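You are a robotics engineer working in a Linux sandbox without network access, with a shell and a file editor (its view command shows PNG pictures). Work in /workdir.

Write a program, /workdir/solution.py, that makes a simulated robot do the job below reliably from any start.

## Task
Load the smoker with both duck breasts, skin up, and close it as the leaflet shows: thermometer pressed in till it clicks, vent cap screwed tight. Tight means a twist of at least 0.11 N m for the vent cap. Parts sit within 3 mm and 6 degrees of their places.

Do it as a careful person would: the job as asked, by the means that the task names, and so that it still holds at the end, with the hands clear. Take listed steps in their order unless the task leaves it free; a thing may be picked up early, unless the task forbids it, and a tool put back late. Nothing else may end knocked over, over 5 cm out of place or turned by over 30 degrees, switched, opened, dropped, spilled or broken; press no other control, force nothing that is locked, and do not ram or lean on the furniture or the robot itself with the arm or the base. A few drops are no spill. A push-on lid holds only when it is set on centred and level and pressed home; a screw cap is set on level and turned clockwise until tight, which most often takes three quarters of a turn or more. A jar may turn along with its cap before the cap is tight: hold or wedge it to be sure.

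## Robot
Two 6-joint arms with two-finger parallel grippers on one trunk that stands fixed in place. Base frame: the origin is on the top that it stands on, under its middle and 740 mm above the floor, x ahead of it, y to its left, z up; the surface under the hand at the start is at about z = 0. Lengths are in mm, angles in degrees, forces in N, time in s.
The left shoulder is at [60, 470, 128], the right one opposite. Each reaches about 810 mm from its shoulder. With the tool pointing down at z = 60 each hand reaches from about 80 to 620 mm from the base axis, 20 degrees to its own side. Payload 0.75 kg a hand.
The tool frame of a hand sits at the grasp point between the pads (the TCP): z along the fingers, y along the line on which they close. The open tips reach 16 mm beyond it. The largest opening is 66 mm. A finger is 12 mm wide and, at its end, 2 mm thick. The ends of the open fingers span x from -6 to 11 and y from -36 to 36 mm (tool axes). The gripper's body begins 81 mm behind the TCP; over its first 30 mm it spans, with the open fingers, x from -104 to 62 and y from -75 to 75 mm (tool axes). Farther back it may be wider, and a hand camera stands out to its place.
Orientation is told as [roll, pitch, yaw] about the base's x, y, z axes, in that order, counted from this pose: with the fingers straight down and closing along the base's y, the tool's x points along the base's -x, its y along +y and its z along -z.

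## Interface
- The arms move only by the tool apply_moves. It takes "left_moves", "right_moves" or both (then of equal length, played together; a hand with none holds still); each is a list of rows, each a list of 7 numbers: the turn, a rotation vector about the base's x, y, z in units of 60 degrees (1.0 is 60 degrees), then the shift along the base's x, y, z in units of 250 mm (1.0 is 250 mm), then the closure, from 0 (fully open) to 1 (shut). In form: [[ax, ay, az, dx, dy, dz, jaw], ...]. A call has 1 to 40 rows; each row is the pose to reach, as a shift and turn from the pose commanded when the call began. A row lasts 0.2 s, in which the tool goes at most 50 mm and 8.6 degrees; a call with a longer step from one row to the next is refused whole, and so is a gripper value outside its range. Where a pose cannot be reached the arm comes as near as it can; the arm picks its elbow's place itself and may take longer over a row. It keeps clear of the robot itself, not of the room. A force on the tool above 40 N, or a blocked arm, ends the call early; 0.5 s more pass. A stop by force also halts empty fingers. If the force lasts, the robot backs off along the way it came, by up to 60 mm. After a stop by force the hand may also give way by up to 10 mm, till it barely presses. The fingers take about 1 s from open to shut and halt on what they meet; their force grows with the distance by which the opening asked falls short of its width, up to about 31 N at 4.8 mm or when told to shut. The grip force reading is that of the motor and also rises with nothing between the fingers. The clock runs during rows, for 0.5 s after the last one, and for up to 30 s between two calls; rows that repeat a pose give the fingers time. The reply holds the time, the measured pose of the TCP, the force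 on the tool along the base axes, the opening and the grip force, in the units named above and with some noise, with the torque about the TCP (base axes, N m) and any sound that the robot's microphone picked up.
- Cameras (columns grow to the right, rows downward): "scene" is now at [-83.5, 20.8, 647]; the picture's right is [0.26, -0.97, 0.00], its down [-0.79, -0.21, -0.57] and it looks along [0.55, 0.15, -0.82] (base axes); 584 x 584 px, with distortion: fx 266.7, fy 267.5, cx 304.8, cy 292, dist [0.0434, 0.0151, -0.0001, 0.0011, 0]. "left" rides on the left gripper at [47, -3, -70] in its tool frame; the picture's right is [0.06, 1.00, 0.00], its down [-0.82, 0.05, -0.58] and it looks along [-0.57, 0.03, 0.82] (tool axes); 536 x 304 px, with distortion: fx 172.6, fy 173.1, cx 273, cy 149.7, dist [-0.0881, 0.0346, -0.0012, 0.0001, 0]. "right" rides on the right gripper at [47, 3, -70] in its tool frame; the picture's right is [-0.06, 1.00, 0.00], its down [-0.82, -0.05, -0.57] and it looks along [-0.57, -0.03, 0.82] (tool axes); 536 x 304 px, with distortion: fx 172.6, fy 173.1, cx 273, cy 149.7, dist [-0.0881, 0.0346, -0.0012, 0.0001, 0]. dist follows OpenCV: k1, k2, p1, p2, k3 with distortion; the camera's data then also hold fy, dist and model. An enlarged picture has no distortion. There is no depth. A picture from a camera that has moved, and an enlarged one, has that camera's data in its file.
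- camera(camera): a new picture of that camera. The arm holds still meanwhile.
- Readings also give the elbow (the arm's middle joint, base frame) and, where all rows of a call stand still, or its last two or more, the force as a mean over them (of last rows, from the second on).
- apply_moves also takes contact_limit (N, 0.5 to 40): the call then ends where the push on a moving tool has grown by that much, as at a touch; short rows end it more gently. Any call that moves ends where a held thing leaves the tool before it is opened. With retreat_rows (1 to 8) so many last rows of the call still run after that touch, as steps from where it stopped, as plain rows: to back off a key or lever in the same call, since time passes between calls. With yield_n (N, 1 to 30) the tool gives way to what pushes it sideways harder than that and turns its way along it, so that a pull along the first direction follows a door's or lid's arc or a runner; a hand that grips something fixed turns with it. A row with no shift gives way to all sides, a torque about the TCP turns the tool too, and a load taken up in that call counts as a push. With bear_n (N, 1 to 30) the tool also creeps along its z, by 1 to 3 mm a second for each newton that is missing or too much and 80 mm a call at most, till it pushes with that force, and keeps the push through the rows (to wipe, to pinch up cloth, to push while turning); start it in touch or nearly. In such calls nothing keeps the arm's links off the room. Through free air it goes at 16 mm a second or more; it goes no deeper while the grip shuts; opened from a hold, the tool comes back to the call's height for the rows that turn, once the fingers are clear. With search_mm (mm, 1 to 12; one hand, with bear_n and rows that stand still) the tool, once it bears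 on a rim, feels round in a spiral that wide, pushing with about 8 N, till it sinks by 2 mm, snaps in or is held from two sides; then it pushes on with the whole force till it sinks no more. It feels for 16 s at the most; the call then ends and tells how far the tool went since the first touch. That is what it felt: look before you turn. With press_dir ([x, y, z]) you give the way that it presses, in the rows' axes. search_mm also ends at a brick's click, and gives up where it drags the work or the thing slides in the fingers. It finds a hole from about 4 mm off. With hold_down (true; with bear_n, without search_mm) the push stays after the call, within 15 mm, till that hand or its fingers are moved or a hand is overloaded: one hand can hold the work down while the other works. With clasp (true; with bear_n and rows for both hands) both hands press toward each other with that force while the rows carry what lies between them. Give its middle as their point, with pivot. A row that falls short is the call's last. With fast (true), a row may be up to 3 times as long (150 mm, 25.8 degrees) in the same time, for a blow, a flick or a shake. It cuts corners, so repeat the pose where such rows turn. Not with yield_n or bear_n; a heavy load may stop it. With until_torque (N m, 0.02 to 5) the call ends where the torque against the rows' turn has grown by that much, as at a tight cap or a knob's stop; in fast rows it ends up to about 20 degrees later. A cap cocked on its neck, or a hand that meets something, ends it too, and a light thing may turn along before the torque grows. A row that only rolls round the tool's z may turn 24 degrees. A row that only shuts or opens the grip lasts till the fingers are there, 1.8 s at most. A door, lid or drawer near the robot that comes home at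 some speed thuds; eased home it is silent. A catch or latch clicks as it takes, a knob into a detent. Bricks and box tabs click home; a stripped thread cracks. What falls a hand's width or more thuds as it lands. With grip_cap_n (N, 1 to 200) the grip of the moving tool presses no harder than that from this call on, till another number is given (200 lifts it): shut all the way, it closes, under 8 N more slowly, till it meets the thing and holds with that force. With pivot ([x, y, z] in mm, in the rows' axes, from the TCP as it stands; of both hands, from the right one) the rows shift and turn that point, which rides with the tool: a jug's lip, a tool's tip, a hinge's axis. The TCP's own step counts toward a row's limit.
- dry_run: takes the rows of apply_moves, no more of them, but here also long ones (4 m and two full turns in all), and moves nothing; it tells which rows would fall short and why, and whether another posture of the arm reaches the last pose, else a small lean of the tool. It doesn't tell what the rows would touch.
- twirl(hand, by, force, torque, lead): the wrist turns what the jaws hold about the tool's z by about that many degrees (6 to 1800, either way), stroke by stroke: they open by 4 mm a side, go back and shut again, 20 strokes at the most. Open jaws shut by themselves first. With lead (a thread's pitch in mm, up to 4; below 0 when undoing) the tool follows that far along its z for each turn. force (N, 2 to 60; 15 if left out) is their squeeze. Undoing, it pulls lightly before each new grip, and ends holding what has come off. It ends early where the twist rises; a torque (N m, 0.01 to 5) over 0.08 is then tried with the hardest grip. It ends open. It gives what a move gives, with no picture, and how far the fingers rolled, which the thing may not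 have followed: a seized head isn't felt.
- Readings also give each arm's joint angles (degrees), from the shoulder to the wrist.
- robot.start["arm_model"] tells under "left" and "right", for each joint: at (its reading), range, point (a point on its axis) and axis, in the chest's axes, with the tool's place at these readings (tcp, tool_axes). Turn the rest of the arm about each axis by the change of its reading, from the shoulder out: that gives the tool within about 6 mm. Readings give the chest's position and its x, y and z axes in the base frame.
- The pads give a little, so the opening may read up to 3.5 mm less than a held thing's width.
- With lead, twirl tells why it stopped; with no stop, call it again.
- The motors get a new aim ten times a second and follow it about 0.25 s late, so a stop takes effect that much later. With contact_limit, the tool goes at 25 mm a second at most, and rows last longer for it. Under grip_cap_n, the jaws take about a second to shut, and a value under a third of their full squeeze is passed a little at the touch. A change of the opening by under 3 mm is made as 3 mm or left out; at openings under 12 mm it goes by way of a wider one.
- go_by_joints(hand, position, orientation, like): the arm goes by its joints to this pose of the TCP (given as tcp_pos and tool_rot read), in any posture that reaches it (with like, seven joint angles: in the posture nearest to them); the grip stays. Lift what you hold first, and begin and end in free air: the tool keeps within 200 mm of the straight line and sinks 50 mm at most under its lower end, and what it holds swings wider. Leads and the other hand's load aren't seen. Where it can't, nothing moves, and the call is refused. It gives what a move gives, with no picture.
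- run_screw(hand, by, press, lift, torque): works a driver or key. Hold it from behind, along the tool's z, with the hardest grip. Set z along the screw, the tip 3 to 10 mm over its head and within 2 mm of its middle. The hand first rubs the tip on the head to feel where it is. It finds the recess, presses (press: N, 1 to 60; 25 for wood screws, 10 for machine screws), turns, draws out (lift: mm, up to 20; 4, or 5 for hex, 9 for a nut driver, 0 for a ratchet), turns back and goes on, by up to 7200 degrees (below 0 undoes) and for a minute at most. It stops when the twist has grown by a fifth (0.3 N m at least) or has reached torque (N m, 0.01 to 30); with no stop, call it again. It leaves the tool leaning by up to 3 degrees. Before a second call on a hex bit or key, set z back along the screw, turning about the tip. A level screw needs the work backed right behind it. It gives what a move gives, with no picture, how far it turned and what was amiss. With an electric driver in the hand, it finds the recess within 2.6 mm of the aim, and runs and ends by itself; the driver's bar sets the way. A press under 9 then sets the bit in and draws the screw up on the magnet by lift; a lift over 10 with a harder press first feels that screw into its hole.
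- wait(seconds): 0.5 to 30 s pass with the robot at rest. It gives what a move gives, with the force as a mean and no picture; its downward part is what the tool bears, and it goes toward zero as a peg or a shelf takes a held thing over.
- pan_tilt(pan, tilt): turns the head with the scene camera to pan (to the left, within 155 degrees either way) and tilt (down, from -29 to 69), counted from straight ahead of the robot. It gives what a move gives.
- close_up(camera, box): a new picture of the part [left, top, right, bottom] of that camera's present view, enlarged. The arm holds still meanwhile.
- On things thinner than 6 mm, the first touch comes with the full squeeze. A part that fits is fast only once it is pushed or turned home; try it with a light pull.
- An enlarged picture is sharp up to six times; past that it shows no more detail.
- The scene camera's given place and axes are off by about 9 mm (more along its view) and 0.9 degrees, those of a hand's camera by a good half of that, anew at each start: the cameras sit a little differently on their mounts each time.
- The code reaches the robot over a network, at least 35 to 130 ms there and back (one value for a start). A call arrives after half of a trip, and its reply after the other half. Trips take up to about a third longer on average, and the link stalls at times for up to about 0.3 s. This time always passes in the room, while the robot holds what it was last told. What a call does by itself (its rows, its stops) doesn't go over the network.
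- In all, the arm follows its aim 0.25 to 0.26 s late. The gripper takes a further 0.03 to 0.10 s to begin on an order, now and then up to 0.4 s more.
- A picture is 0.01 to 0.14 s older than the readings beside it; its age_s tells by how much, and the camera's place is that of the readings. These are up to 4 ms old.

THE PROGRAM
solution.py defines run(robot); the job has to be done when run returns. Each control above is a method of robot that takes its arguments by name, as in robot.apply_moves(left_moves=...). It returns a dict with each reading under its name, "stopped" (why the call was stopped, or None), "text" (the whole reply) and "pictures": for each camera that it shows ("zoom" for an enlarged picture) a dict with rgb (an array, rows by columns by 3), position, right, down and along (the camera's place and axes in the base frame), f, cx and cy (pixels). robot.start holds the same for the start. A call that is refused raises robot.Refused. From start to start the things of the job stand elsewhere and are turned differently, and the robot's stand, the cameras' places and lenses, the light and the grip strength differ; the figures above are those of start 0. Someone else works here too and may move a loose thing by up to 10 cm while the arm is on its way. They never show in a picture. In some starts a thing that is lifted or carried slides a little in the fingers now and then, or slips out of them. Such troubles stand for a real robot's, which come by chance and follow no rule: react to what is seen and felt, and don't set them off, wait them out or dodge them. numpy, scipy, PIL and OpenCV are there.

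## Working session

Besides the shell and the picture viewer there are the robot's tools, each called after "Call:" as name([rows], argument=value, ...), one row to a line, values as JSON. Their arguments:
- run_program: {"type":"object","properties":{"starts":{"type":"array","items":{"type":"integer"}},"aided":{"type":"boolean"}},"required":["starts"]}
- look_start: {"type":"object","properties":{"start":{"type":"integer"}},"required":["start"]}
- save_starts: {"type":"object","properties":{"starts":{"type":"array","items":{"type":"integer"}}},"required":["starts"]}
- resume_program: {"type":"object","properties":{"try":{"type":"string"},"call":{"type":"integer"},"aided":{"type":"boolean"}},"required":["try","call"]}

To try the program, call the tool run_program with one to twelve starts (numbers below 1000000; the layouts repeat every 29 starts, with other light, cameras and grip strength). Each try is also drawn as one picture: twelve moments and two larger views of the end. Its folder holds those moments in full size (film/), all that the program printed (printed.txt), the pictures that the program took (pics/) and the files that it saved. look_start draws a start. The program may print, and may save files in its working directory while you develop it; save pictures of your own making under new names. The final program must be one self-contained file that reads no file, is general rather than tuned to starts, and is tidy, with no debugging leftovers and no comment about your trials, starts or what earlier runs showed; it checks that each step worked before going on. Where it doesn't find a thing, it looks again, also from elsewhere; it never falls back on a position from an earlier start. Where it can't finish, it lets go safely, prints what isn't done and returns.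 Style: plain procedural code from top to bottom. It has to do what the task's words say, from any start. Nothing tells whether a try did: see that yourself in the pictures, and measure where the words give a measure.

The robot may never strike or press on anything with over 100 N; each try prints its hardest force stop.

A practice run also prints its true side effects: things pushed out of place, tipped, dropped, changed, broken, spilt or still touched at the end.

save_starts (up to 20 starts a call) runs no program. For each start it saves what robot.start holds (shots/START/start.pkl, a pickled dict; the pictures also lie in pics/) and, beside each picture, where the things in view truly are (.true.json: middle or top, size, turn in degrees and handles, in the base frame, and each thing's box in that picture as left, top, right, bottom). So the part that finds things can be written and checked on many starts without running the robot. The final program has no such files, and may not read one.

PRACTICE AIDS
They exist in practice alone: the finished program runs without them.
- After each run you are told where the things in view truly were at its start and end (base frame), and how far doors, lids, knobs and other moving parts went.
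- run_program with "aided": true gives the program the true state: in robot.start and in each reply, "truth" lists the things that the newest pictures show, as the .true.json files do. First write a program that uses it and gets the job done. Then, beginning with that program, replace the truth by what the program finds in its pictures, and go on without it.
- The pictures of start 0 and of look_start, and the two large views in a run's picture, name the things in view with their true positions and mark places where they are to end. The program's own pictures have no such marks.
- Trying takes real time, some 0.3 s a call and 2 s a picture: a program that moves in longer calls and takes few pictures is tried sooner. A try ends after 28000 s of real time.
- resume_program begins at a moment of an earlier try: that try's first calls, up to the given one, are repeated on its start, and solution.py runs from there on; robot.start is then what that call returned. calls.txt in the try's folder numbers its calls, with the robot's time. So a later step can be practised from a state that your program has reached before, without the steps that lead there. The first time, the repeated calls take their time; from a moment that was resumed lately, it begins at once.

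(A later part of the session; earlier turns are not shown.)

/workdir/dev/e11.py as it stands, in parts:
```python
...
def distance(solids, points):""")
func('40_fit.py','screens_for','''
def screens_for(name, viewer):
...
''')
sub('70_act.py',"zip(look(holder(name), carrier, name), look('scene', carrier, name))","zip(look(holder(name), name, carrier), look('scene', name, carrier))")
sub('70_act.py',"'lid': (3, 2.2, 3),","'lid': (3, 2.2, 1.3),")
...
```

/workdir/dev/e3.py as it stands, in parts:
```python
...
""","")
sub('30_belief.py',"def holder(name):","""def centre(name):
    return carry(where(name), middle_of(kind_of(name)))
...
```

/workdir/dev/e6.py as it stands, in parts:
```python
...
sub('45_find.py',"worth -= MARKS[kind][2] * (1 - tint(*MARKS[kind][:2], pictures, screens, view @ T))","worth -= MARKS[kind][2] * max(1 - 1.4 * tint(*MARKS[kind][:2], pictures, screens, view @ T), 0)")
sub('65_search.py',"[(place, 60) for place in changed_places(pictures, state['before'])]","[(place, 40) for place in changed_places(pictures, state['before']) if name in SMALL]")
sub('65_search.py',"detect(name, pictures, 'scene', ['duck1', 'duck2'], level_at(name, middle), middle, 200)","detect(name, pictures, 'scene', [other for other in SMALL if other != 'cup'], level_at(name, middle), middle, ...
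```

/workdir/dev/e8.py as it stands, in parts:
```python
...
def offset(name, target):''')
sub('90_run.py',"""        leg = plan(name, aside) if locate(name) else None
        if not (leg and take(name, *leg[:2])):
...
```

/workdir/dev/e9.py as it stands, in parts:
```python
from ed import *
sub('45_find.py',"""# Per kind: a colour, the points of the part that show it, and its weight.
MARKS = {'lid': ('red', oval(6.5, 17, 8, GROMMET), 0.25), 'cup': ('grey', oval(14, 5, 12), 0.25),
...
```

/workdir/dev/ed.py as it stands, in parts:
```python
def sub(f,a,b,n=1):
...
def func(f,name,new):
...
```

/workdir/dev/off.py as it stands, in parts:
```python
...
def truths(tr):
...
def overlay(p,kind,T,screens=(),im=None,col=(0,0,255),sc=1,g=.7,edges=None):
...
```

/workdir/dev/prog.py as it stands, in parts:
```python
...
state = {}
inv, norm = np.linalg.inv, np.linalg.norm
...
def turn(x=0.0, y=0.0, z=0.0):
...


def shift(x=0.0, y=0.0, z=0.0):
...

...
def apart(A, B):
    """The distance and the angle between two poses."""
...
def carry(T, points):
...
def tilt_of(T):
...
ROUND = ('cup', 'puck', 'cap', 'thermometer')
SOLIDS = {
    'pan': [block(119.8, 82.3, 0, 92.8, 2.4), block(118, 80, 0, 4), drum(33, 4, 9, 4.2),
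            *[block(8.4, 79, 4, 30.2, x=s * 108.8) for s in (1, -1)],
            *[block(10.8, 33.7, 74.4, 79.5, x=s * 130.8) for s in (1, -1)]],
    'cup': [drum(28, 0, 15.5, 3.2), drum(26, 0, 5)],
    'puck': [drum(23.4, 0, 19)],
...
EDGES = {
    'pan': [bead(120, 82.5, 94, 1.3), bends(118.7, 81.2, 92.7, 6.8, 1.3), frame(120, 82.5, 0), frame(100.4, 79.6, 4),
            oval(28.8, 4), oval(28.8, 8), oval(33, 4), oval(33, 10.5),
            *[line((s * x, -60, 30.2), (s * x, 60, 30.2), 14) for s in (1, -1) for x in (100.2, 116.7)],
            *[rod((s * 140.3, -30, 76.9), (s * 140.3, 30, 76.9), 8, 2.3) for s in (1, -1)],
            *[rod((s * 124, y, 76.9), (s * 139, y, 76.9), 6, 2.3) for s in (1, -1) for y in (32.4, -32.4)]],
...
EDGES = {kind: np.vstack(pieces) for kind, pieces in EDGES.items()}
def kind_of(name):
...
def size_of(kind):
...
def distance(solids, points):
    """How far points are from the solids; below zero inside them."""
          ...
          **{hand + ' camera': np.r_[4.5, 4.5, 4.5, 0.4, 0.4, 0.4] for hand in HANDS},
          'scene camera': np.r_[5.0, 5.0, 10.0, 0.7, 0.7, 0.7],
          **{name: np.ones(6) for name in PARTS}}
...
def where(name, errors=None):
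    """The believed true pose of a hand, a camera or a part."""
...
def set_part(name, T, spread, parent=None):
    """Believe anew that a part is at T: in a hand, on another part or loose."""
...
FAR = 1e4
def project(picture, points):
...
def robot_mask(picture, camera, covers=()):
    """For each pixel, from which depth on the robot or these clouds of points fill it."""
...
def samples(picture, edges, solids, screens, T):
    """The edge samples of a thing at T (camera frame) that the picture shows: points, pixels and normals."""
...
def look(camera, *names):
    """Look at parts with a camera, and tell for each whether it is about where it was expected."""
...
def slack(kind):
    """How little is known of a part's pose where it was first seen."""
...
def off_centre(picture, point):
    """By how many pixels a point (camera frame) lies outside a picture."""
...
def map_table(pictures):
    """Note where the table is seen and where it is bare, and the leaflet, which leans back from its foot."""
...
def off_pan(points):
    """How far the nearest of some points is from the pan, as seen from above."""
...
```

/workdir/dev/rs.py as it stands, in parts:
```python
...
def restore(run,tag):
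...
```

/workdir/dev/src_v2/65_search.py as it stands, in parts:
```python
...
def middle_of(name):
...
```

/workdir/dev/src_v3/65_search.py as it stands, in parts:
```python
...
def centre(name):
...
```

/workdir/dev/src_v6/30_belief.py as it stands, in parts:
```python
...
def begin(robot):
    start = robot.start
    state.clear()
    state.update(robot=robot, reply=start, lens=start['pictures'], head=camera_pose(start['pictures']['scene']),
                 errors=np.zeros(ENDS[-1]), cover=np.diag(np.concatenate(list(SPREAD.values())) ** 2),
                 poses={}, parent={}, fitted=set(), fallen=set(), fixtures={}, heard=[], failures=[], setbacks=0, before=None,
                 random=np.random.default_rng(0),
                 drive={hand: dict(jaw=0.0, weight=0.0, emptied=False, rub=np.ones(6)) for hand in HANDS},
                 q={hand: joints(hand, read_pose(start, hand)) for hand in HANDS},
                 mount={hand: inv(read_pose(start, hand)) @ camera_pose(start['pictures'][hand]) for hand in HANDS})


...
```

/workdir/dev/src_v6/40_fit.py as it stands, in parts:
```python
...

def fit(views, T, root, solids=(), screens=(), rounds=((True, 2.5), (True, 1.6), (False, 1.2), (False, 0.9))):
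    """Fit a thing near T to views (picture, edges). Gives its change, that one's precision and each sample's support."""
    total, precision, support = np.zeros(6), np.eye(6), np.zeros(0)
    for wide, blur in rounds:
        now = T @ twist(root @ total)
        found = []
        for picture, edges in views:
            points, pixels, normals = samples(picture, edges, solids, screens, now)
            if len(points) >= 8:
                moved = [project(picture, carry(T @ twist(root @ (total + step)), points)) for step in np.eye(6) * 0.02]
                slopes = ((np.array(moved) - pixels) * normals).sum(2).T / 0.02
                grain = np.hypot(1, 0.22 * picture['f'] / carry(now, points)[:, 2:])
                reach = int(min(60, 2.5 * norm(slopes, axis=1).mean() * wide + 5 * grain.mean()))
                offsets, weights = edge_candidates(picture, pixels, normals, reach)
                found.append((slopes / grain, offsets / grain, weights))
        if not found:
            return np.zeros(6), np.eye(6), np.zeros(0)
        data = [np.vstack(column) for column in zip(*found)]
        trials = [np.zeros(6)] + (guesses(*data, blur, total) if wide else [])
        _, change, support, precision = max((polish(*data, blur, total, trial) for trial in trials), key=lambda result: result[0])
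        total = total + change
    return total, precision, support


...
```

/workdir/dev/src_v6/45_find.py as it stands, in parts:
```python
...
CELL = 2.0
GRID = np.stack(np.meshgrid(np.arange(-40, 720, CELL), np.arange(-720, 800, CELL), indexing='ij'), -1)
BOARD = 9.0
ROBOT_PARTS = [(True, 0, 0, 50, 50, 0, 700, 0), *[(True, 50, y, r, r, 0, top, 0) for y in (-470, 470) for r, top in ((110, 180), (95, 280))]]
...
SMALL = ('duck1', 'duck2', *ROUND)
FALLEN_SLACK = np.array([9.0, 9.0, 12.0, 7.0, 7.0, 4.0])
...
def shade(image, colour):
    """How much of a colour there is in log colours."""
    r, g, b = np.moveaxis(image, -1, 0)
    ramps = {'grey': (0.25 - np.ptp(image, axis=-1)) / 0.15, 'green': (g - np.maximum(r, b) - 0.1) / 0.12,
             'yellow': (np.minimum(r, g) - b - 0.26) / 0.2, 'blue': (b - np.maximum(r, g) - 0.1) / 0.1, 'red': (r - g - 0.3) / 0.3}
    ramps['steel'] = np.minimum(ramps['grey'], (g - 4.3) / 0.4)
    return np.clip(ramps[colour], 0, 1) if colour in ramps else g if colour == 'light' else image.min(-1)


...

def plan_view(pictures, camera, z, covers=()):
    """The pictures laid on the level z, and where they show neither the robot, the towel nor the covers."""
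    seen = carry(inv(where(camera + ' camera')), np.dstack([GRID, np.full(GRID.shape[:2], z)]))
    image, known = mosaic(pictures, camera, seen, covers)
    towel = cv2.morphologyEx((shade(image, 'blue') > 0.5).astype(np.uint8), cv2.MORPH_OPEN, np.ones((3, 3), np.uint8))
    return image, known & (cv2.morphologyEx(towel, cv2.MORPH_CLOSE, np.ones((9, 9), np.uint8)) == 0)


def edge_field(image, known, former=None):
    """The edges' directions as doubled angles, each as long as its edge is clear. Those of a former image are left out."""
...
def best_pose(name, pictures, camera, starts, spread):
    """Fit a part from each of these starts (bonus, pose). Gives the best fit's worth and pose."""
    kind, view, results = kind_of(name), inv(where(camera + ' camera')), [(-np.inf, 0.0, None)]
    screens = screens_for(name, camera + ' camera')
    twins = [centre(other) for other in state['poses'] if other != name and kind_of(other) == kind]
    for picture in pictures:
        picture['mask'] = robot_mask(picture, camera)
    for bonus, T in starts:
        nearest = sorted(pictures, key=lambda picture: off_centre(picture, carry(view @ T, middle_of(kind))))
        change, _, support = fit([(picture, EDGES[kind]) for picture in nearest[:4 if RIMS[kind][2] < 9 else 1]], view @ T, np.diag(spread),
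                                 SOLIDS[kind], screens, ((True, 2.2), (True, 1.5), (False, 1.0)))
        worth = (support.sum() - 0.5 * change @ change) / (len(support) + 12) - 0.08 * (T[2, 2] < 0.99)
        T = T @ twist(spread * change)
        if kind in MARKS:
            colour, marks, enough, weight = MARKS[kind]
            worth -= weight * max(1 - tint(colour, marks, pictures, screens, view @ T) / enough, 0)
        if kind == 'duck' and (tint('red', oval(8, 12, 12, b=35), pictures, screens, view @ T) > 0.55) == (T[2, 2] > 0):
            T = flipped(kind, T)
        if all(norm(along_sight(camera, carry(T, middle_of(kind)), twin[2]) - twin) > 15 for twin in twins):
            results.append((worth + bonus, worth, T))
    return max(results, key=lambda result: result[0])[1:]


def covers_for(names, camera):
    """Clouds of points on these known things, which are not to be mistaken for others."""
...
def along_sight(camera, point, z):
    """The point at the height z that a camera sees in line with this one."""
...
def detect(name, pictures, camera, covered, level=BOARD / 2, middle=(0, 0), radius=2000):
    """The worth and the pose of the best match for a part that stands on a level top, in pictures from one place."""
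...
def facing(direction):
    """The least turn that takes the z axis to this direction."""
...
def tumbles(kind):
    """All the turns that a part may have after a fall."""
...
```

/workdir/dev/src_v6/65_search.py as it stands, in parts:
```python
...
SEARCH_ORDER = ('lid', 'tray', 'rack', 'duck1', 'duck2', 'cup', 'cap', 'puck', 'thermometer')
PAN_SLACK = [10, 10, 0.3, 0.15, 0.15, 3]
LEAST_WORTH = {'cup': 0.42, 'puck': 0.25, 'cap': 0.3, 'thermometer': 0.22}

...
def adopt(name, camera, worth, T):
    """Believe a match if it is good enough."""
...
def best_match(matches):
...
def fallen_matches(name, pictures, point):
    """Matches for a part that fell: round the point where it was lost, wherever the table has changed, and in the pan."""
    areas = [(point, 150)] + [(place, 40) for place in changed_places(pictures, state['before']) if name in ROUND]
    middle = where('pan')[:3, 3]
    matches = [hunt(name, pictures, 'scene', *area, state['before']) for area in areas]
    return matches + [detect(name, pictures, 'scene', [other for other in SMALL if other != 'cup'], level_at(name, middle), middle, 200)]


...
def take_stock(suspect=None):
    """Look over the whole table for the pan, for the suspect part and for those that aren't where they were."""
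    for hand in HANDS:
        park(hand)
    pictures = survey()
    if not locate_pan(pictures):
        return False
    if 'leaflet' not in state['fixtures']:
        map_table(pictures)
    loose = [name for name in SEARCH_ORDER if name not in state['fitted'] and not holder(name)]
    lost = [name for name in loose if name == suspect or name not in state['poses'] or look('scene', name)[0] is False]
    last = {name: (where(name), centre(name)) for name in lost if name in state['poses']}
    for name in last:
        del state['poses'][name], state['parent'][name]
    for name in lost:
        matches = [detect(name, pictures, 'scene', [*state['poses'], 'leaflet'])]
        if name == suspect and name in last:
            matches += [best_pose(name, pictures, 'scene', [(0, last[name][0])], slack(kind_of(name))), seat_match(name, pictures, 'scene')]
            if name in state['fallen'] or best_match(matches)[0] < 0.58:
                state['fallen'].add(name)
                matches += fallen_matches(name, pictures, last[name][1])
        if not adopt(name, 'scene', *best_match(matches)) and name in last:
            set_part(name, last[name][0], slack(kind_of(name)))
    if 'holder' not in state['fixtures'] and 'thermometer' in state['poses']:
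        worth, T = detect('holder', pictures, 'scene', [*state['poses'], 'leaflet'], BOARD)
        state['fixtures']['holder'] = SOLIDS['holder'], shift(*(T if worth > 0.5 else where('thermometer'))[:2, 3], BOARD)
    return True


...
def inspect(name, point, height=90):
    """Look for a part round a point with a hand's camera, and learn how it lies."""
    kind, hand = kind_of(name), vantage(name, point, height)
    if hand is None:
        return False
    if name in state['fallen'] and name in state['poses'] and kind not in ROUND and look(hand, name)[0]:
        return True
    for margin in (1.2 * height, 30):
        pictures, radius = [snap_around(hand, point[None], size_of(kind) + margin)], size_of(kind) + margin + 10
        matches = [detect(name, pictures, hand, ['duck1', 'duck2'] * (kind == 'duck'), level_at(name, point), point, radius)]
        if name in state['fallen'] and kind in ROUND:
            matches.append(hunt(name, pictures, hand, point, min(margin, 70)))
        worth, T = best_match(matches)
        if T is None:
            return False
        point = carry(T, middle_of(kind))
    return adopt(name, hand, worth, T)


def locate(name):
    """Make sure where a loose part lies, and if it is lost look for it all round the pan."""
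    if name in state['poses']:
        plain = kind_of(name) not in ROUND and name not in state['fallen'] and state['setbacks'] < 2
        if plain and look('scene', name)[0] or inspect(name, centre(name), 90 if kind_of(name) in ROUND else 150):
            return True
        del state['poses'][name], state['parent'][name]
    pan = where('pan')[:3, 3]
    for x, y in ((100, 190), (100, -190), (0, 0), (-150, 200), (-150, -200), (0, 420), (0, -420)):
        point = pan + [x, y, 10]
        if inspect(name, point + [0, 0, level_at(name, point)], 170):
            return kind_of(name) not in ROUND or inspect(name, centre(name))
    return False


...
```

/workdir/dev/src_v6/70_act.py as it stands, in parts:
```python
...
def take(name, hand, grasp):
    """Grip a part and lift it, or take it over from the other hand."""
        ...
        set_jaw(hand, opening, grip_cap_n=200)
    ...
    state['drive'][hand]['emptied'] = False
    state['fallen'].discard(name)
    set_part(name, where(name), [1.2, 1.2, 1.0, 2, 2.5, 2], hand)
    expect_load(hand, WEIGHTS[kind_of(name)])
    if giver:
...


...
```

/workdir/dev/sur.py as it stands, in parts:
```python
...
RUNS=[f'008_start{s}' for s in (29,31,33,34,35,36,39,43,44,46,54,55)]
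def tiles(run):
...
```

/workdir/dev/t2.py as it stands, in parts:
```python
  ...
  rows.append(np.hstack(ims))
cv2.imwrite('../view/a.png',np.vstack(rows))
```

```bash
cd /workdir/dev; cat sur.py raw.py; ls ../runs/028_start339/state_*; python raw.py 0.6 4 028_339:381 028_339:382 028_339:383 028_339:384 028_339:385 028_339:386 028_339:387 028_339:388 028_339:389 028_339:390 028_339:391
```

```text
from off import *
RUNS=[f'008_start{s}' for s in (29,31,33,34,35,36,39,43,44,46,54,55)]
def tiles(run):
    if os.path.exists(f'/workdir/runs/{run}/survey.pkl'):
        S=pickle.load(open(f'/workdir/runs/{run}/survey.pkl','rb')); fake(run); out=[]
        for p in S['pics']:
            p=dict(p); p['rgb']=cv2.imread(f"/workdir/runs/{run}/sv/{p['no']:03d}.png")[:,:,::-1].copy(); out.append(p)
        state['reply']=S['reply']; state['head']=camera_pose(out[0])
        for h in HANDS: note_joints(h,joints(h,read_pose(S['reply'],h)))
        return out,S['truth']
    L=load2(run); fake(run); T=[pic(p) for p in L if p['tag']=='tile']; enter(T[0])
    return T,[p for p in L if p['tag']=='wide'][0]['truth']
def rectify(pics,z=15,cell=1.5):
    xs=np.arange(620,-40,-cell); ys=np.arange(760,-700,-cell); X,Y=np.meshgrid(xs,ys,indexing='ij'); W=np.stack([X,Y,0*X+z],-1)
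    out=np.zeros(X.shape+(3,),np.uint8)
    for p in pics:
        u=project(p,carry(inv(camera_pose(p)),W)).astype(np.float32); h,w=p['rgb'].shape[:2]
        ok=(u>0).all(-1)&(u[...,0]<w-1)&(u[...,1]<h-1); out[ok]=cv2.remap(p['rgb'],u,None,cv2.INTER_LINEAR)[ok]
    return out[:,:,::-1]
if __name__=='__main__':
    mont([rectify(tiles(r)[0]) for r in [RUNS[int(i)] for i in sys.argv[1:]]],2,'a')
# python raw.py scale cols RUN_START:no ... raw pictures
from rs import *
sc=float(sys.argv[1]); cols=int(sys.argv[2]); ims=[]
for a in sys.argv[3:]:
    r,n=a.split(':'); r=r.replace('_','_start'); p=picture(r,int(n)); im=(255*(p['rgb'][:,:,::-1]/255.)**.8).astype(np.uint8); k=sc*536/im.shape[1]*(.567 if im.shape[0]>400 else 1)
    im=cv2.resize(im,None,fx=k,fy=k,interpolation=cv2.INTER_AREA); cv2.putText(im,a,(3,12),0,.4,(0,255,255),1); ims.append(im)
rows=[]; 
for i in range(0,len(ims),cols):
    H=max(x.shape[0] for x in ims[i:i+cols]); rows.append(np.hstack([np.pad(x,((0,H-x.shape[0]),(0,0),(0,0))) for x in ims[i:i+cols]]))
W=max(r.shape[1] for r in rows); cv2.imwrite('/workdir/view/a.png',np.vstack([np.pad(r,((0,0),(0,W-r.shape[1]),(0,0))) for r in rows]))
../runs/028_start339/state_hunt_puck_left_89.pkl
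../runs/028_start339/state_hunt_puck_left_90.pkl
../runs/028_start339/state_hunt_puck_scene_72.pkl
../runs/028_start339/state_hunt_thermometer_left_393.pkl
../runs/028_start339/state_hunt_thermometer_left_394.pkl
../runs/028_start339/state_hunt_thermometer_left_409.pkl
../runs/028_start339/state_hunt_thermometer_left_410.pkl
../runs/028_start339/state_hunt_thermometer_left_425.pkl
../runs/028_start339/state_hunt_thermometer_left_426.pkl
../runs/028_start339/state_hunt_thermometer_left_440.pkl
../runs/028_start339/state_hunt_thermometer_left_441.pkl
../runs/028_start339/state_hunt_thermometer_left_456.pkl
../runs/028_start339/state_hunt_thermometer_left_457.pkl
../runs/028_start339/state_hunt_thermometer_left_472.pkl
../runs/028_start339/state_hunt_thermometer_left_473.pkl
../runs/028_start339/state_hunt_thermometer_left_488.pkl
../runs/028_start339/state_hunt_thermometer_left_489.pkl
../runs/028_start339/state_hunt_thermometer_left_504.pkl
../runs/028_start339/state_hunt_thermometer_left_505.pkl
../runs/028_start339/state_hunt_thermometer_left_520.pkl
../runs/028_start339/state_hunt_thermometer_left_521.pkl
../runs/028_start339/state_hunt_thermometer_left_536.pkl
../runs/028_start339/state_hunt_thermometer_left_537.pkl
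../runs/028_start339/state_hunt_thermometer_left_538.pkl
../runs/028_start339/state_hunt_thermometer_left_539.pkl
../runs/028_start339/state_hunt_thermometer_left_541.pkl
../runs/028_start339/state_hunt_thermometer_left_542.pkl
../runs/028_start339/state_hunt_thermometer_left_557.pkl
../runs/028_start339/state_hunt_thermometer_left_558.pkl
../runs/028_start339/state_hunt_thermometer_left_559.pkl
../runs/028_start339/state_hunt_thermometer_left_560.pkl
../runs/028_start339/state_hunt_thermometer_right_561.pkl
../runs/028_start339/state_hunt_thermometer_right_562.pkl
../runs/028_start339/state_hunt_thermometer_right_564.pkl
../runs/028_start339/state_hunt_thermometer_right_565.pkl
../runs/028_start339/state_hunt_thermometer_right_580.pkl
../runs/028_start339/state_hunt_thermometer_right_581.pkl
../runs/028_start339/state_hunt_thermometer_right_596.pkl
../runs/028_start339/state_hunt_thermometer_right_597.pkl
../runs/028_start339/state_hunt_thermometer_scene_381.pkl
../runs/028_start339/state_hunt_thermometer_scene_397.pkl
../runs/028_start339/state_hunt_thermometer_scene_413.pkl
../runs/028_start339/state_hunt_thermometer_scene_428.pkl
../runs/028_start339/state_hunt_thermometer_scene_444.pkl
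../runs/028_start339/state_hunt_thermometer_scene_460.pkl
../runs/028_start339/state_hunt_thermometer_scene_476.pkl
../runs/028_start339/state_hunt_thermometer_scene_492.pkl
../runs/028_start339/state_hunt_thermometer_scene_508.pkl
../runs/028_start339/state_hunt_thermometer_scene_524.pkl
../runs/028_start339/state_hunt_thermometer_scene_545.pkl
../runs/028_start339/state_hunt_thermometer_scene_568.pkl
../runs/028_start339/state_hunt_thermometer_scene_584.pkl
../runs/028_start339/state_hunt_thermometer_scene_600.pkl
../runs/028_start339/state_thermometer_895.pkl
```

View /workdir/view/a.png

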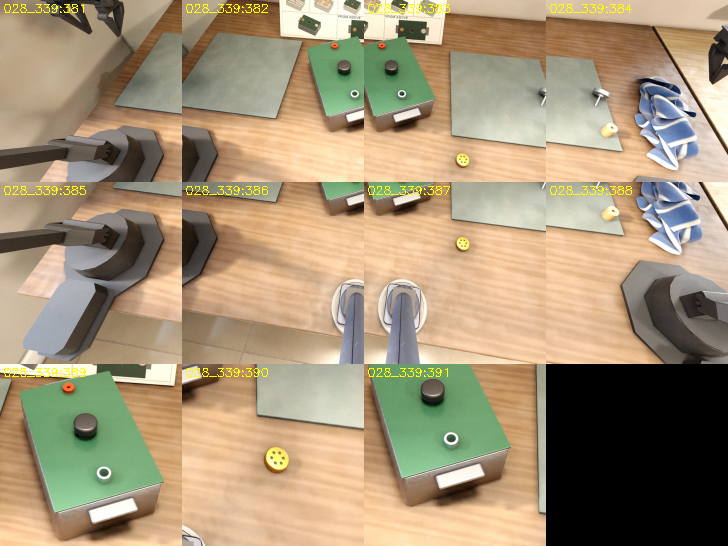

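```bash
cd /workdir/dev; cat > e12.py <<'EOF'
from ed import *
func('45_find.py','mosaic','''
def mosaic(pictures, camera, seen, cell, covers=()):
    """The pictures' log colours at a grid of points (camera frame), and where they show neither the robot, the towel nor the covers."""
    total, weight = np.zeros(seen.shape, np.float32), np.zeros(seen.shape[:2], np.float32)
    for picture in pictures:
        mask = robot_mask(picture, camera, covers)
        x, y = cv2.split(project(picture, seen).astype(np.float32))
        share = np.clip(np.minimum(np.minimum(x, mask.shape[1] - 1 - x), np.minimum(y, mask.shape[0] - 1 - y)), 0, 40)
        share *= (seen[..., 2] > 40) & (cv2.remap(mask, x, y, cv2.INTER_NEAREST) == FAR)
        image = cv2.remap(np.log(cv2.blur(picture['rgb'], (3, 3)).astype(np.float32) + 20), x, y, cv2.INTER_LINEAR)
        both = (share > 0) & (weight > 0)
        if both.sum() > 100:
            image += np.median(total[both] / weight[both, None] - image[both], 0)
        total += image * share[..., None]
        weight += share
    image = total / np.maximum(weight, 1e-6)[..., None]
    towel = (shade(image, 'blue') > 0.5).astype(np.uint8)
    for operation, size in ((cv2.MORPH_OPEN, 6), (cv2.MORPH_CLOSE, 18)):
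        towel = cv2.morphologyEx(towel, operation, np.ones((int(size / cell) | 1,) * 2, np.uint8))
    return image, (weight > 0) & (towel == 0)
''')
func('45_find.py','plan_view','''
def plan_view(pictures, camera, z, covers=()):
    """The mosaic of the pictures on the level z."""
    return mosaic(pictures, camera, carry(inv(where(camera + ' camera')), np.dstack([GRID, np.full(GRID.shape[:2], z)])), CELL, covers)
''')
func('45_find.py','hunt','''
def silhouettes(kind, pictures, camera, point, radius, covers, former):
    """For each way in which a part may lie near a point, where its edges match best: (score, pose)."""
    eye = where(camera + ' camera')
    ray, cell = carry(inv(eye), point), 1 + size_of(kind) / 45
    view, half = eye @ facing(ray), int((radius + size_of(kind)) / cell)
    steps = np.arange(-2 * half, 2 * half + 1) * cell / 2
    seen = carry(facing(ray), np.dstack([*np.meshgrid(steps, steps), np.full((len(steps), len(steps)), norm(ray))]))
    field = edge_field(*mosaic(pictures, camera, seen, cell / 2, covers), former and mosaic(former, camera, seen, cell / 2)[0])
    field = cv2.GaussianBlur(field, (0, 0), 1.3)[::2, ::2]
    lens = dict(rgb=field, f=norm(ray) / cell, cx=half, cy=half)
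    for way, level in itertools.product(tumbles(kind), (0, 32, 64, 96) if off_pan(point) < radius else (0, 32)):
        way = way @ shift(*-middle_of(kind))
        height = level + BOARD / 2 - carry(way, EDGES[kind][:, :3])[:, 2].min()
        T = inv(view) @ shift(*along_sight(camera, point, height)) @ way
        _, pixels, normals = samples(lens, EDGES[kind][::1 + len(EDGES[kind]) // 200], SOLIDS[kind], (), T)
        if len(pixels) > 10 and height < 150:
            cells, across = np.round(pixels).astype(int), (normals @ [1j, 1]) ** 2
            corner = cells.min(0)
            stencil = np.zeros((*np.ptp(cells, axis=0)[::-1] + 1, 2), np.float32)
            np.add.at(stencil, tuple((cells - corner).T[::-1]), np.c_[across.real, across.imag])
            _, score, _, place = cv2.minMaxLoc(cv2.matchTemplate(field, stencil, cv2.TM_CCORR))
            T = view @ facing(np.r_[place - corner, lens['f']]) @ T
            middle = carry(T, middle_of(kind))
            yield score / (len(pixels) + 20), shift(*along_sight(camera, middle, height) - middle) @ T


def hunt(name, pictures, camera, points, radius, covered=None, former=None):
    """The worth and the pose of the best match for a part near one of these points, however it lies."""
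    kind, starts = kind_of(name), []
    covers = covers_for([other for other in covered or set(SMALL) - state['fitted'] if other != name], camera)
    matches = [match for point in points for match in silhouettes(kind, pictures, camera, point, radius, covers, former)]
    for score, T in sorted(matches, key=lambda match: -match[0]):
        if len(starts) < 11 + len(points) and all(sum(apart(T, other)) > 25 for _, other in starts):
            starts.append((score, T))
    starts += [(score, T @ turn(z=180)) for score, T in starts if kind == 'lid']
    return best_pose(name, pictures, camera, starts, FALLEN_SLACK)
''')
sub('65_search.py',"""    matches = [hunt(name, pictures, 'scene', *area, state['before']) for area in areas]
""","""    matches = [hunt(name, pictures, 'scene', [place], radius, former=state['before']) for place, radius in areas]
""")
sub('65_search.py',"hunt(name, pictures, hand, point, min(margin, 70))","hunt(name, pictures, hand, [point], min(margin, 70))")
sub('65_search.py',"LEAST_WORTH =","TABLE_AREAS = np.array(list(itertools.product((80, 280, 480), range(-600, 601, 200), [20.0])))\nLEAST_WORTH =")
EOF
python e12.py && ./build.sh && cat > t33.py <<'EOF'
from rs import *
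run='028_start339'
n,nos,cam,pt,rad,former=restore(run,'hunt_thermometer_scene_381'); pics=[picture(run,k) for k in nos]
print(nos,list(state['poses']),state['fitted'])
t=time.time(); w,T=hunt(n,pics,'scene',TABLE_AREAS,110,[*state['poses'],'leaflet','holder']); print(w,carry(T,middle_of(n)),tilt_of(T),time.time()-t)
t=time.time(); w,T=detect(n,pics,'scene',[*state['poses'],'leaflet']); print(w,carry(T,middle_of(n)),tilt_of(T),time.time()-t)
print(state['fixtures']['holder'][1][:3,3] if 'holder' in state['fixtures'] else None)
EOF
python t33.py; grep -n "detect thermo\|detect holder" ../runs/028_start339/log.txt | head
```

```text
[381, 382, 383, 384, 385, 386, 387, 388] ['pan', 'lid', 'rack', 'duck1', 'duck2', 'cup', 'cap', 'puck', 'tray'] {'duck1', 'puck', 'cup', 'rack', 'lid', 'tray', 'duck2'}
0.5434992684431029 [  46.5 -358.9   65.4] 120.32163311881898 23.138582229614258
0.1513261622282947 [ 396.3 -616.6   19.9] 64.46768491131624 3.503711462020874
None
26:[11]   detect thermometer scene #9 0.16 405.0 -587.0 7.8 yaw -88 tilt 65
119:[146]   detect thermometer scene #72 0.16 361.2 -623.1 1.0 yaw 4 tilt 60
241:[249]   detect thermometer scene #134 0.15 401.1 -588.6 7.5 yaw -88 tilt 65
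329:[314]   detect thermometer scene #175 0.16 396.2 -663.2 0.9 yaw 97 tilt 67
736:[702]   detect thermometer left #368 0.17 663.8 304.4 6.1 yaw 93 tilt 86
737:[702]   detect thermometer left #369 0.00 638.8 289.9 10.4 yaw 92 tilt 87
740:[717]   detect thermometer right #370 0.07 571.2 131.6 6.7 yaw -120 tilt 57
741:[717]   detect thermometer right #371 0.05 512.9 96.1 -1.4 yaw 0 tilt 46
744:[730]   detect thermometer left #372 0.12 514.6 -5.3 100.6 yaw -110 tilt 80
745:[730]   detect thermometer left #373 0.02 504.6 -40.1 -0.1 yaw 1 tilt 43
```

```bash
cd /workdir/dev; cat > t33.py <<'EOF'
from rs import *
run='028_start339'
n,nos,cam,pt,rad,former=restore(run,'hunt_thermometer_scene_381'); pics=[picture(run,k) for k in nos]
cov=[*state['poses'],'leaflet','holder']; covers=covers_for(cov,'scene'); ims=[]
for p in TABLE_AREAS:
    M=sorted(silhouettes(n,pics,'scene',p,110,covers,None),key=lambda m:-m[0]); w,T=hunt(n,pics,'scene',[p],110,cov)
    print(p[:2],'sil %.2f'%M[0][0],carry(M[0][1],middle_of(n)),'worth %.2f'%w,carry(T,middle_of(n)),'%.0f'%tilt_of(T))
    if w>.25:
        V=inv(where('scene camera'))@T; q=min(pics,key=lambda q:off_centre(q,carry(V,middle_of(n)))); u=project(q,carry(V,middle_of(n))).astype(int)
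        im=np.pad(overlay(q,n,V,sc=2),((150,150),(150,150),(0,0)))[2*u[1]+30:2*u[1]+270,2*u[0]+30:2*u[0]+270].copy(); cv2.putText(im,'%.2f'%w,(3,14),0,.5,(0,255,255)); ims.append(im)
cv2.imwrite('../view/a.png',np.hstack(ims[:6]))
EOF
python t33.py
```

```text
[  80. -600.] sil 0.25 [ 181.5 -480.5   66.1] worth 0.41 [ 165.8 -455.6   46.8] 51
[  80. -400.] sil 0.39 [   0.6 -367.8   66.1] worth 0.52 [  47.7 -358.8   65.6] 120
[  80. -200.] sil 0.21 [ -35.3 -236.1   29.7] worth 0.38 [ 212.1 -264.2   65.6] 115
[80.  0.] sil 0.33 [-3.6 57.2 24.3] worth 0.45 [17.1  5.  24.2] 79
[ 80. 200.] sil 0.22 [181.7 267.4  18.3] worth 0.31 [-0.3 57.1 60. ] 93
[ 80. 400.] sil 0.42 [  5.1 392.9  34.1] worth 0.52 [  8.4 391.6  33.6] 117
[ 80. 600.] sil 0.26 [223.9 521.3  29.7] worth 0.41 [229.  524.5  28.5] 115
[ 280. -600.] sil 0.38 [ 316.9 -597.6   52.9] worth 0.41 [ 343.  -628.6   16.5] 44
[ 280. -400.] sil 0.32 [ 358.1 -377.3   24.3] worth 0.42 [ 367.2 -385.1   16.6] 61
[ 280. -200.] sil 0.31 [ 187.  -197.6   18.3] worth 0.41 [ 295.2 -127.5   27.7] 100
[280.   0.] sil 0.42 [188.9   6.   18.3] worth 0.11 [173.6  15.6  96.2] 65
[280. 200.] sil 0.34 [310.7 255.   61.7] worth 0.41 [311.1 255.7  59.6] 110
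[280. 400.] sil 0.37 [231.  261.8  34. ] worth 0.43 [229.5 265.1  34.2] 111
[280. 600.] sil 0.37 [190.  420.8  18.3] worth 0.41 [224.  419.7  39.6] 115
[ 480. -600.] sil 0.39 [ 339.6 -634.7   20.9] worth 0.42 [ 323.  -597.8   45.8] 44
[ 480. -400.] sil 0.36 [ 343.1 -364.5   50.3] worth 0.43 [ 366.  -384.    18.2] 62
[ 480. -200.] sil 0.33 [ 403.3 -124.3   29.7] worth 0.35 [ 404.1 -127.4   27.6] 100
[480.   0.] sil 0.33 [306.6 -74.6  88.3] worth 0.12 [350.  -85.8  19.7] 79
[480. 200.] sil 0.34 [349.4 263.8  29.7] worth 0.41 [348.8 267.6  28.1] 110
[480. 400.] sil 0.38 [392.1 261.9  34. ] worth 0.42 [394.2 264.6  36.4] 111
[480. 600.] sil 0.28 [578.8 559.1  52.9] worth 0.16 [511.1 488.4  42.2] 45
```

View /workdir/view/a.png

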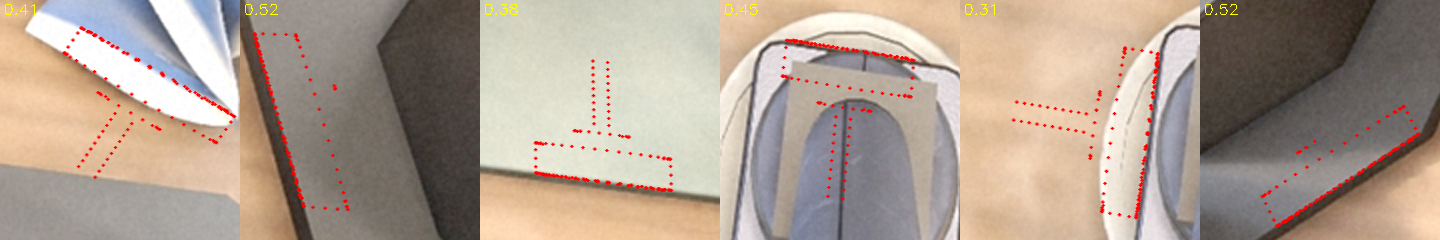

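```bash
cd /workdir/dev; cat > e13.py <<'EOF'
from ed import *
sub('40_fit.py','''def fit(views''','''def shares(pixels, spacing):
    """Weights of samples, which are less where they crowd together in the picture. Their mean is one."""
    weights = 1 / np.exp(-((pixels[:, None] - pixels) ** 2).sum(2) / spacing ** 2).sum(1)
    return weights / weights.mean()


def fit(views''')
sub('40_fit.py','''                grain = np.hypot(1, 0.22 * picture['f'] / carry(now, points)[:, 2:])
''','''                scale = picture['f'] / carry(now, points)[:, 2:]
                grain = np.hypot(1, 0.22 * scale)
''')
sub('40_fit.py','''found.append((slopes / grain, offsets / grain, weights))''','''found.append((slopes / grain, offsets / grain, weights, shares(pixels, 3 * scale.mean())))''')
sub('40_fit.py','''        data = [np.vstack(column) for column in zip(*found)]
''','''        *data, share = (np.concatenate(column) for column in zip(*found))
''')
sub('40_fit.py','''        total = total + change
    return total, precision, support''','''        total, support = total + change, support * share
    return total, precision, support''')
sub('45_find.py',"(normals @ [1j, 1]) ** 2\n            corner","(normals @ [1j, 1]) ** 2 * shares(pixels, 3 / cell)\n            corner")
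EOF
python e13.py; ./build.sh; python t33.py
```

```text
[  80. -600.] sil 0.26 [ 181.5 -480.5   66.1] worth 0.29 [ 165.9 -456.1   46.3] 51
[  80. -400.] sil 0.24 [  -7.2 -378.7   34.1] worth 0.32 [ 193.2 -474.6   54.7] 127
[  80. -200.] sil 0.20 [ 211.2 -303.1   29.7] worth 0.18 [ 212.4 -318.8   64.9] 115
[80.  0.] sil 0.30 [-3.6 57.2 24.3] worth 0.41 [28.   2.7 25.2] 79
[ 80. 200.] sil 0.22 [192.7 266.9  24.3] worth 0.20 [178.8 253.6  58.6] 70
[ 80. 400.] sil 0.29 [-29.8 420.8  24.3] worth 0.32 [  2.6 366.1  70.2] 116
[ 80. 600.] sil 0.21 [223.9 521.3  29.7] worth 0.18 [229.  524.5  28.5] 115
[ 280. -600.] sil 0.29 [ 344.4 -626.2   66.7] worth 0.35 [ 172.  -444.5   47.2] 52
[ 280. -400.] sil 0.38 [ 366.7 -383.8   18.3] worth 0.47 [ 367.2 -385.1   16.6] 61
[ 280. -200.] sil 0.27 [ 210.1 -209.5   34. ] worth 0.17 [ 295.3 -127.5   27.7] 100
[280.   0.] sil 0.27 [194.4  17.7  18.3] worth -0.00 [220.2  33.9  34.2] 121
[280. 200.] sil 0.30 [206.3 240.8  34. ] worth 0.22 [199.5 246.8  57.1] 6
[280. 400.] sil 0.27 [188.  398.3  18.3] worth 0.14 [214.5 262.5  25.6] 13
[280. 600.] sil 0.27 [190.  420.8  18.3] worth 0.18 [224.  419.7  39.6] 115
[ 480. -600.] sil 0.27 [ 344.3 -624.    66.7] worth 0.25 [ 343.  -620.8   67.7] 137
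[ 480. -400.] sil 0.38 [ 343.1 -364.5   50.3] worth 0.44 [ 343.1 -364.5   49.5] 60
[ 480. -200.] sil 0.24 [ 506.6 -107.6   18.3] worth 0.12 [ 404.2 -127.4   27.6] 100
[480.   0.] sil 0.25 [ 475.7 -101.1   50.3] worth 0.08 [ 482.1 -101.4   56. ] 45
[480. 200.] sil 0.24 [357.9 235.1  24.3] worth 0.21 [357.2 233.4  25.5] 73
[480. 400.] sil 0.21 [354.8 240.1  18.3] worth 0.17 [362.8 262.8  41.1] 111
[480. 600.] sil 0.21 [401.9 550.   56.6] worth -0.14 [378.9 603.2   9.6] 46
```

View /workdir/view/a.png

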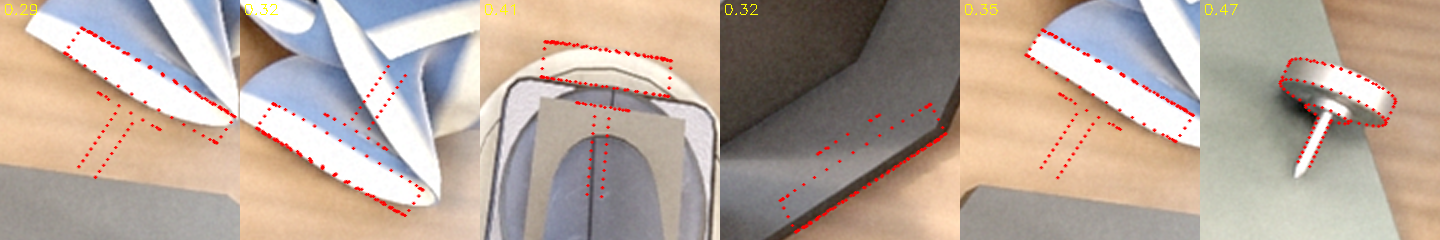

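```bash
cd /workdir/dev; cat > e14.py <<'EOF'
from ed import *
sub('45_find.py','''        if all(norm(along_sight(camera, carry(T, middle_of(kind)), twin[2]) - twin) > 15 for twin in twins):
            results.append((worth + bonus, worth, T))
''','''        middle = carry(T, middle_of(kind))
        worth -= 0.04 * sum(norm(along_sight(camera, middle, place[2]) - place) < 30 for place in state['tried'][-5:])
        if all(norm(along_sight(camera, middle, twin[2]) - twin) > 15 for twin in twins) and distance(ROBOT_PARTS, middle[None]) > 12:
            results.append((worth + bonus, worth, T))
''')
sub('30_belief.py',"failures=[], setbacks=0","failures=[], tried=[], setbacks=0")
sub('90_run.py',"failures=[], setbacks=0","failures=[], tried=[], setbacks=0")
sub('70_act.py',"    state['fallen'].discard(name)\n","    state['fallen'].discard(name)\n    state['tried'].clear()\n")
sub('45_find.py',"""    ramps = {'grey'""","""    glare = 0.2 * (g > np.log(268))
    ramps = {'grey'""")
sub('45_find.py',"(np.minimum(r, g) - b - 0.26) / 0.2","(np.minimum(r, g) - b + glare - 0.26) / 0.2")
EOF
python e14.py; ./build.sh; (python t26.py 0 1 2 3 4 5 > /tmp/a.txt &  python t26.py 6 7 8 9 10 11 > /tmp/b.txt; wait; cat /tmp/a.txt /tmp/b.txt); cat t28.py
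```

```text
 0 lid 0.73 tra 0.62 rac 0.59 duc 0.75 duc 0.72 cup 0.62 cap 0.80 puc 0.54 the 0.58 13s
 2 lid 0.72 tra 0.67 rac 0.60 duc 0.73 duc 0.69 cup 0.72 cap 0.66 puc 0.68 the 0.51 15s
 4 lid 0.72 tra 0.59 rac 0.60 duc 0.74 duc 0.71 cup 0.58 cap 0.76 puc 0.66 the 0.53 17s
 5 lid 0.74 tra 0.65 rac 0.64 duc 0.78 duc 0.69 cup 0.66 cap 0.62 puc 0.48 the 0.39 13s
 6 lid 0.74 tra 0.59 rac 0.64 duc 0.79 duc 0.77 cup 0.61 cap 0.71 puc 0.60 the 0.52 13s
 7 lid 0.69 tra 0.65 rac 0.64 duc 0.76 duc 0.74 cup 0.69 cap 0.79 puc 0.67 the 0.55 15s
10 lid 0.76 tra 0.76 rac 0.62 duc 0.74 duc 0.70 cup 0.69 cap 0.75 puc 0.52 the 0.50 14s
14 lid 0.72 tra 0.67 rac 0.67 duc 0.72 duc 0.69 cup 0.69 cap 0.67 puc 0.50(tilt 8 vs 19) the 0.51 14s
15 lid 0.69 tra 0.64 rac 0.66 duc 0.71 duc 0.70 cup!!! 0.22(tilt 9 vs 0) cap 0.80 puc 0.64 the 0.48 15s
17 lid 0.69 tra 0.64 rac 0.67 duc 0.78 duc 0.74 cup 0.65 cap 0.63(tilt 7 vs 30) puc 0.53 the 0.49 14s
25 lid 0.60 tra 0.63 rac 0.61 duc 0.75 duc 0.63(tilt 8 vs 0) cup 0.61 cap 0.53(tilt 25 vs 0) puc 0.58(tilt 9 vs 22) the 0.49 13s
26 lid 0.73 tra 0.66 rac 0.64 duc 0.79 duc 0.74 cup 0.67 cap 0.58 puc 0.62 the 0.49 15s
from sur import *
ims=[]
for r in RUNS+[d.split('/')[-1] for d in sorted(glob.glob('/workdir/runs/023_*'))]:
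    pics,TR=tiles(r); tr=truths(TR); out=f"{r[-3:]} L{int(r.split('start')[1])%29:2d}"
    im,kn=plan_view(pics,'scene',0); y=np.minimum(im[...,0],im[...,1])-im[...,2]; m=kn&(GRID[...,0]<200)&(GRID[...,0]>60)&(abs(GRID[...,1])<300)
    out+=f" table {np.percentile(y[m],[10,50,90,98]).round(2).tolist()} g {np.median(im[...,1][m]):.1f}"
    for n in('puck','cap'):
        if n not in tr: continue
        w,T=detect(n,pics,'scene',[],4.5,np.array(tr[n]['centre']),60); V=inv(where('scene camera'))
        if T is None: continue
        c=carry(V@T,middle_of(n)); p=min(pics,key=lambda p:off_centre(p,c)); px=samples(p,MARKS[n][1],(),(),V@T)[1].round().astype(int)
        if not len(px): continue
        L=np.log(p['rgb'][px[:,1],px[:,0]]+20.); y=np.minimum(L[:,0],L[:,1])-L[:,2]
        out+=f" | {n} w{w:.2f} yel {np.percentile(y,[15,50,85]).round(2).tolist()} g {np.median(L[:,1]):.1f}"
        if w<.47: ims.append(cv2.resize(cv2.getRectSubPix(p['rgb'][:,:,::-1].copy(),(120,120),tuple(map(float,project(p,c)))),(200,200))); cv2.putText(ims[-1],f'{r[-3:]} {n} {w:.2f}',(2,14),0,.5,(0,0,255),1)
    print(out)
mont(ims,6,'a')
```

```bash
cd /workdir/dev; cat > e15.py <<'EOF'
from ed import *
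sub('65_search.py','''        if not adopt(name, 'scene', *best_match(matches)) and name in last:
''','''        if name in SMALL and best_match(matches)[0] < 0.42:
            worth, T = hunt(name, pictures, 'scene', TABLE_AREAS, 110, [*state['poses'], 'leaflet'])
            matches.append((worth - 0.05, T))
        if not adopt(name, 'scene', *best_match(matches)) and name in last:
''')
sub('65_search.py','''        if plain and look('scene', name)[0] or inspect(name, centre(name), 90 if kind_of(name) in ROUND else 150):
            return True
''','''        place = centre(name)
        found = plain and look('scene', name)[0] or inspect(name, place, 90 if kind_of(name) in ROUND else 150)
        state['tried'].append(place)
        if found:
            return True
''')
EOF
python e15.py; ./build.sh; cat > t34.py <<'EOF'
# scour on first surveys: true and false worths
from sur import *
ALL=RUNS+[d.split('/')[-1] for d in sorted(glob.glob('/workdir/runs/023_*'))]
for i in sys.argv[1:]:
    r=ALL[int(i)]; pics,TR=tiles(r); tr=truths(TR); out=f"{int(r.split('start')[1])%29:2d}"
    w,T=detect('pan',pics,'scene',[],0); set_part('pan',T,PAN_SLACK); map_table(pics)
    for n in SEARCH_ORDER:
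        k=kind_of(n); w,T=detect(n,pics,'scene',[*state['poses'],'leaflet'])
        if n in('thermometer',) or w<.42:
            t0=time.time(); w2,T2=hunt(n,pics,'scene',TABLE_AREAS,110,[*state['poses'],'leaflet'])
            e=[norm(along_sight('scene',carry(X,middle_of(k)),tr[n]['centre'][2])-tr[n]['centre']) if n in tr and X is not None else -1 for X in(T,T2)]
            out+=f" | {n[:3]} det {w:.2f} e{e[0]:.0f} scour {w2:.2f} e{e[1]:.0f} {carry(T2,middle_of(k))} t{tilt_of(T2):.0f} true t{tr[n]['tilt'] if n in tr else -1} {time.time()-t0:.0f}s"
        if w>LEAST_WORTH.get(n,.4): set_part(n,T,slack(k))
    print(out,flush=True)
EOF
(python t34.py 2 3 5 8 1 16 17 > /tmp/a.txt &  python t34.py 4 11 12 13 14 15 18 > /tmp/b.txt; wait; cat /tmp/a.txt /tmp/b.txt)
```

```text
 4 | the det 0.53 e16 scour 0.53 e16 [ 250.6 -373.8   18.1] t62 true t61 24s
 5 | the det 0.39 e18 scour 0.40 e23 [ 267.6 -333.1   14.6] t37 true t61 21s
 7 | the det 0.55 e7 scour 0.54 e6 [ 346.1 -219.9   17.3] t63 true t61 23s
15 | cup det 0.22 e646 scour 0.31 e497 [-41.6 381.4  61.9] t121 true t0 26s | the det 0.48 e23 scour 0.48 e23 [ 249.1 -245.1   52.7] t1 true t0 29s
 2 | the det 0.51 e8 scour 0.52 e8 [ 293.2 -467.2   22.3] t176 true t175 22s
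14 | the det 0.54 e22 scour 0.57 e22 [ 288.4 -421.6   20.1] t5 true t7 23s
17 | the det 0.50 e19 scour 0.50 e19 [ 269.2 -453.    29.7] t3 true t0 22s
 6 | the det 0.52 e19 scour 0.52 e19 [ 335.3 -310.9   23.1] t177 true t180 28s
26 | the det 0.49 e24 scour 0.49 e25 [ 307.3 -505.2   23. ] t176 true t175 22s
 0 | the det 0.67 e12 scour 0.66 e12 [ 231.3 -231.9   25.1] t10 true t11 27s
 2 | the det 0.55 e12 scour 0.57 e12 [ 293.8 -483.9   21.5] t176 true t175 29s
 7 | the det 0.60 e11 scour 0.60 e12 [ 347.2 -210.2   13.6] t62 true t61 24s
10 | the det 0.48 e21 scour 0.48 e21 [ 279.1 -424.    25.8] t3 true t0 21s
19 | the det 0.47 e9 scour 0.48 e9 [ 267.2 -428.1   24.7] t1 true t0 25s
```

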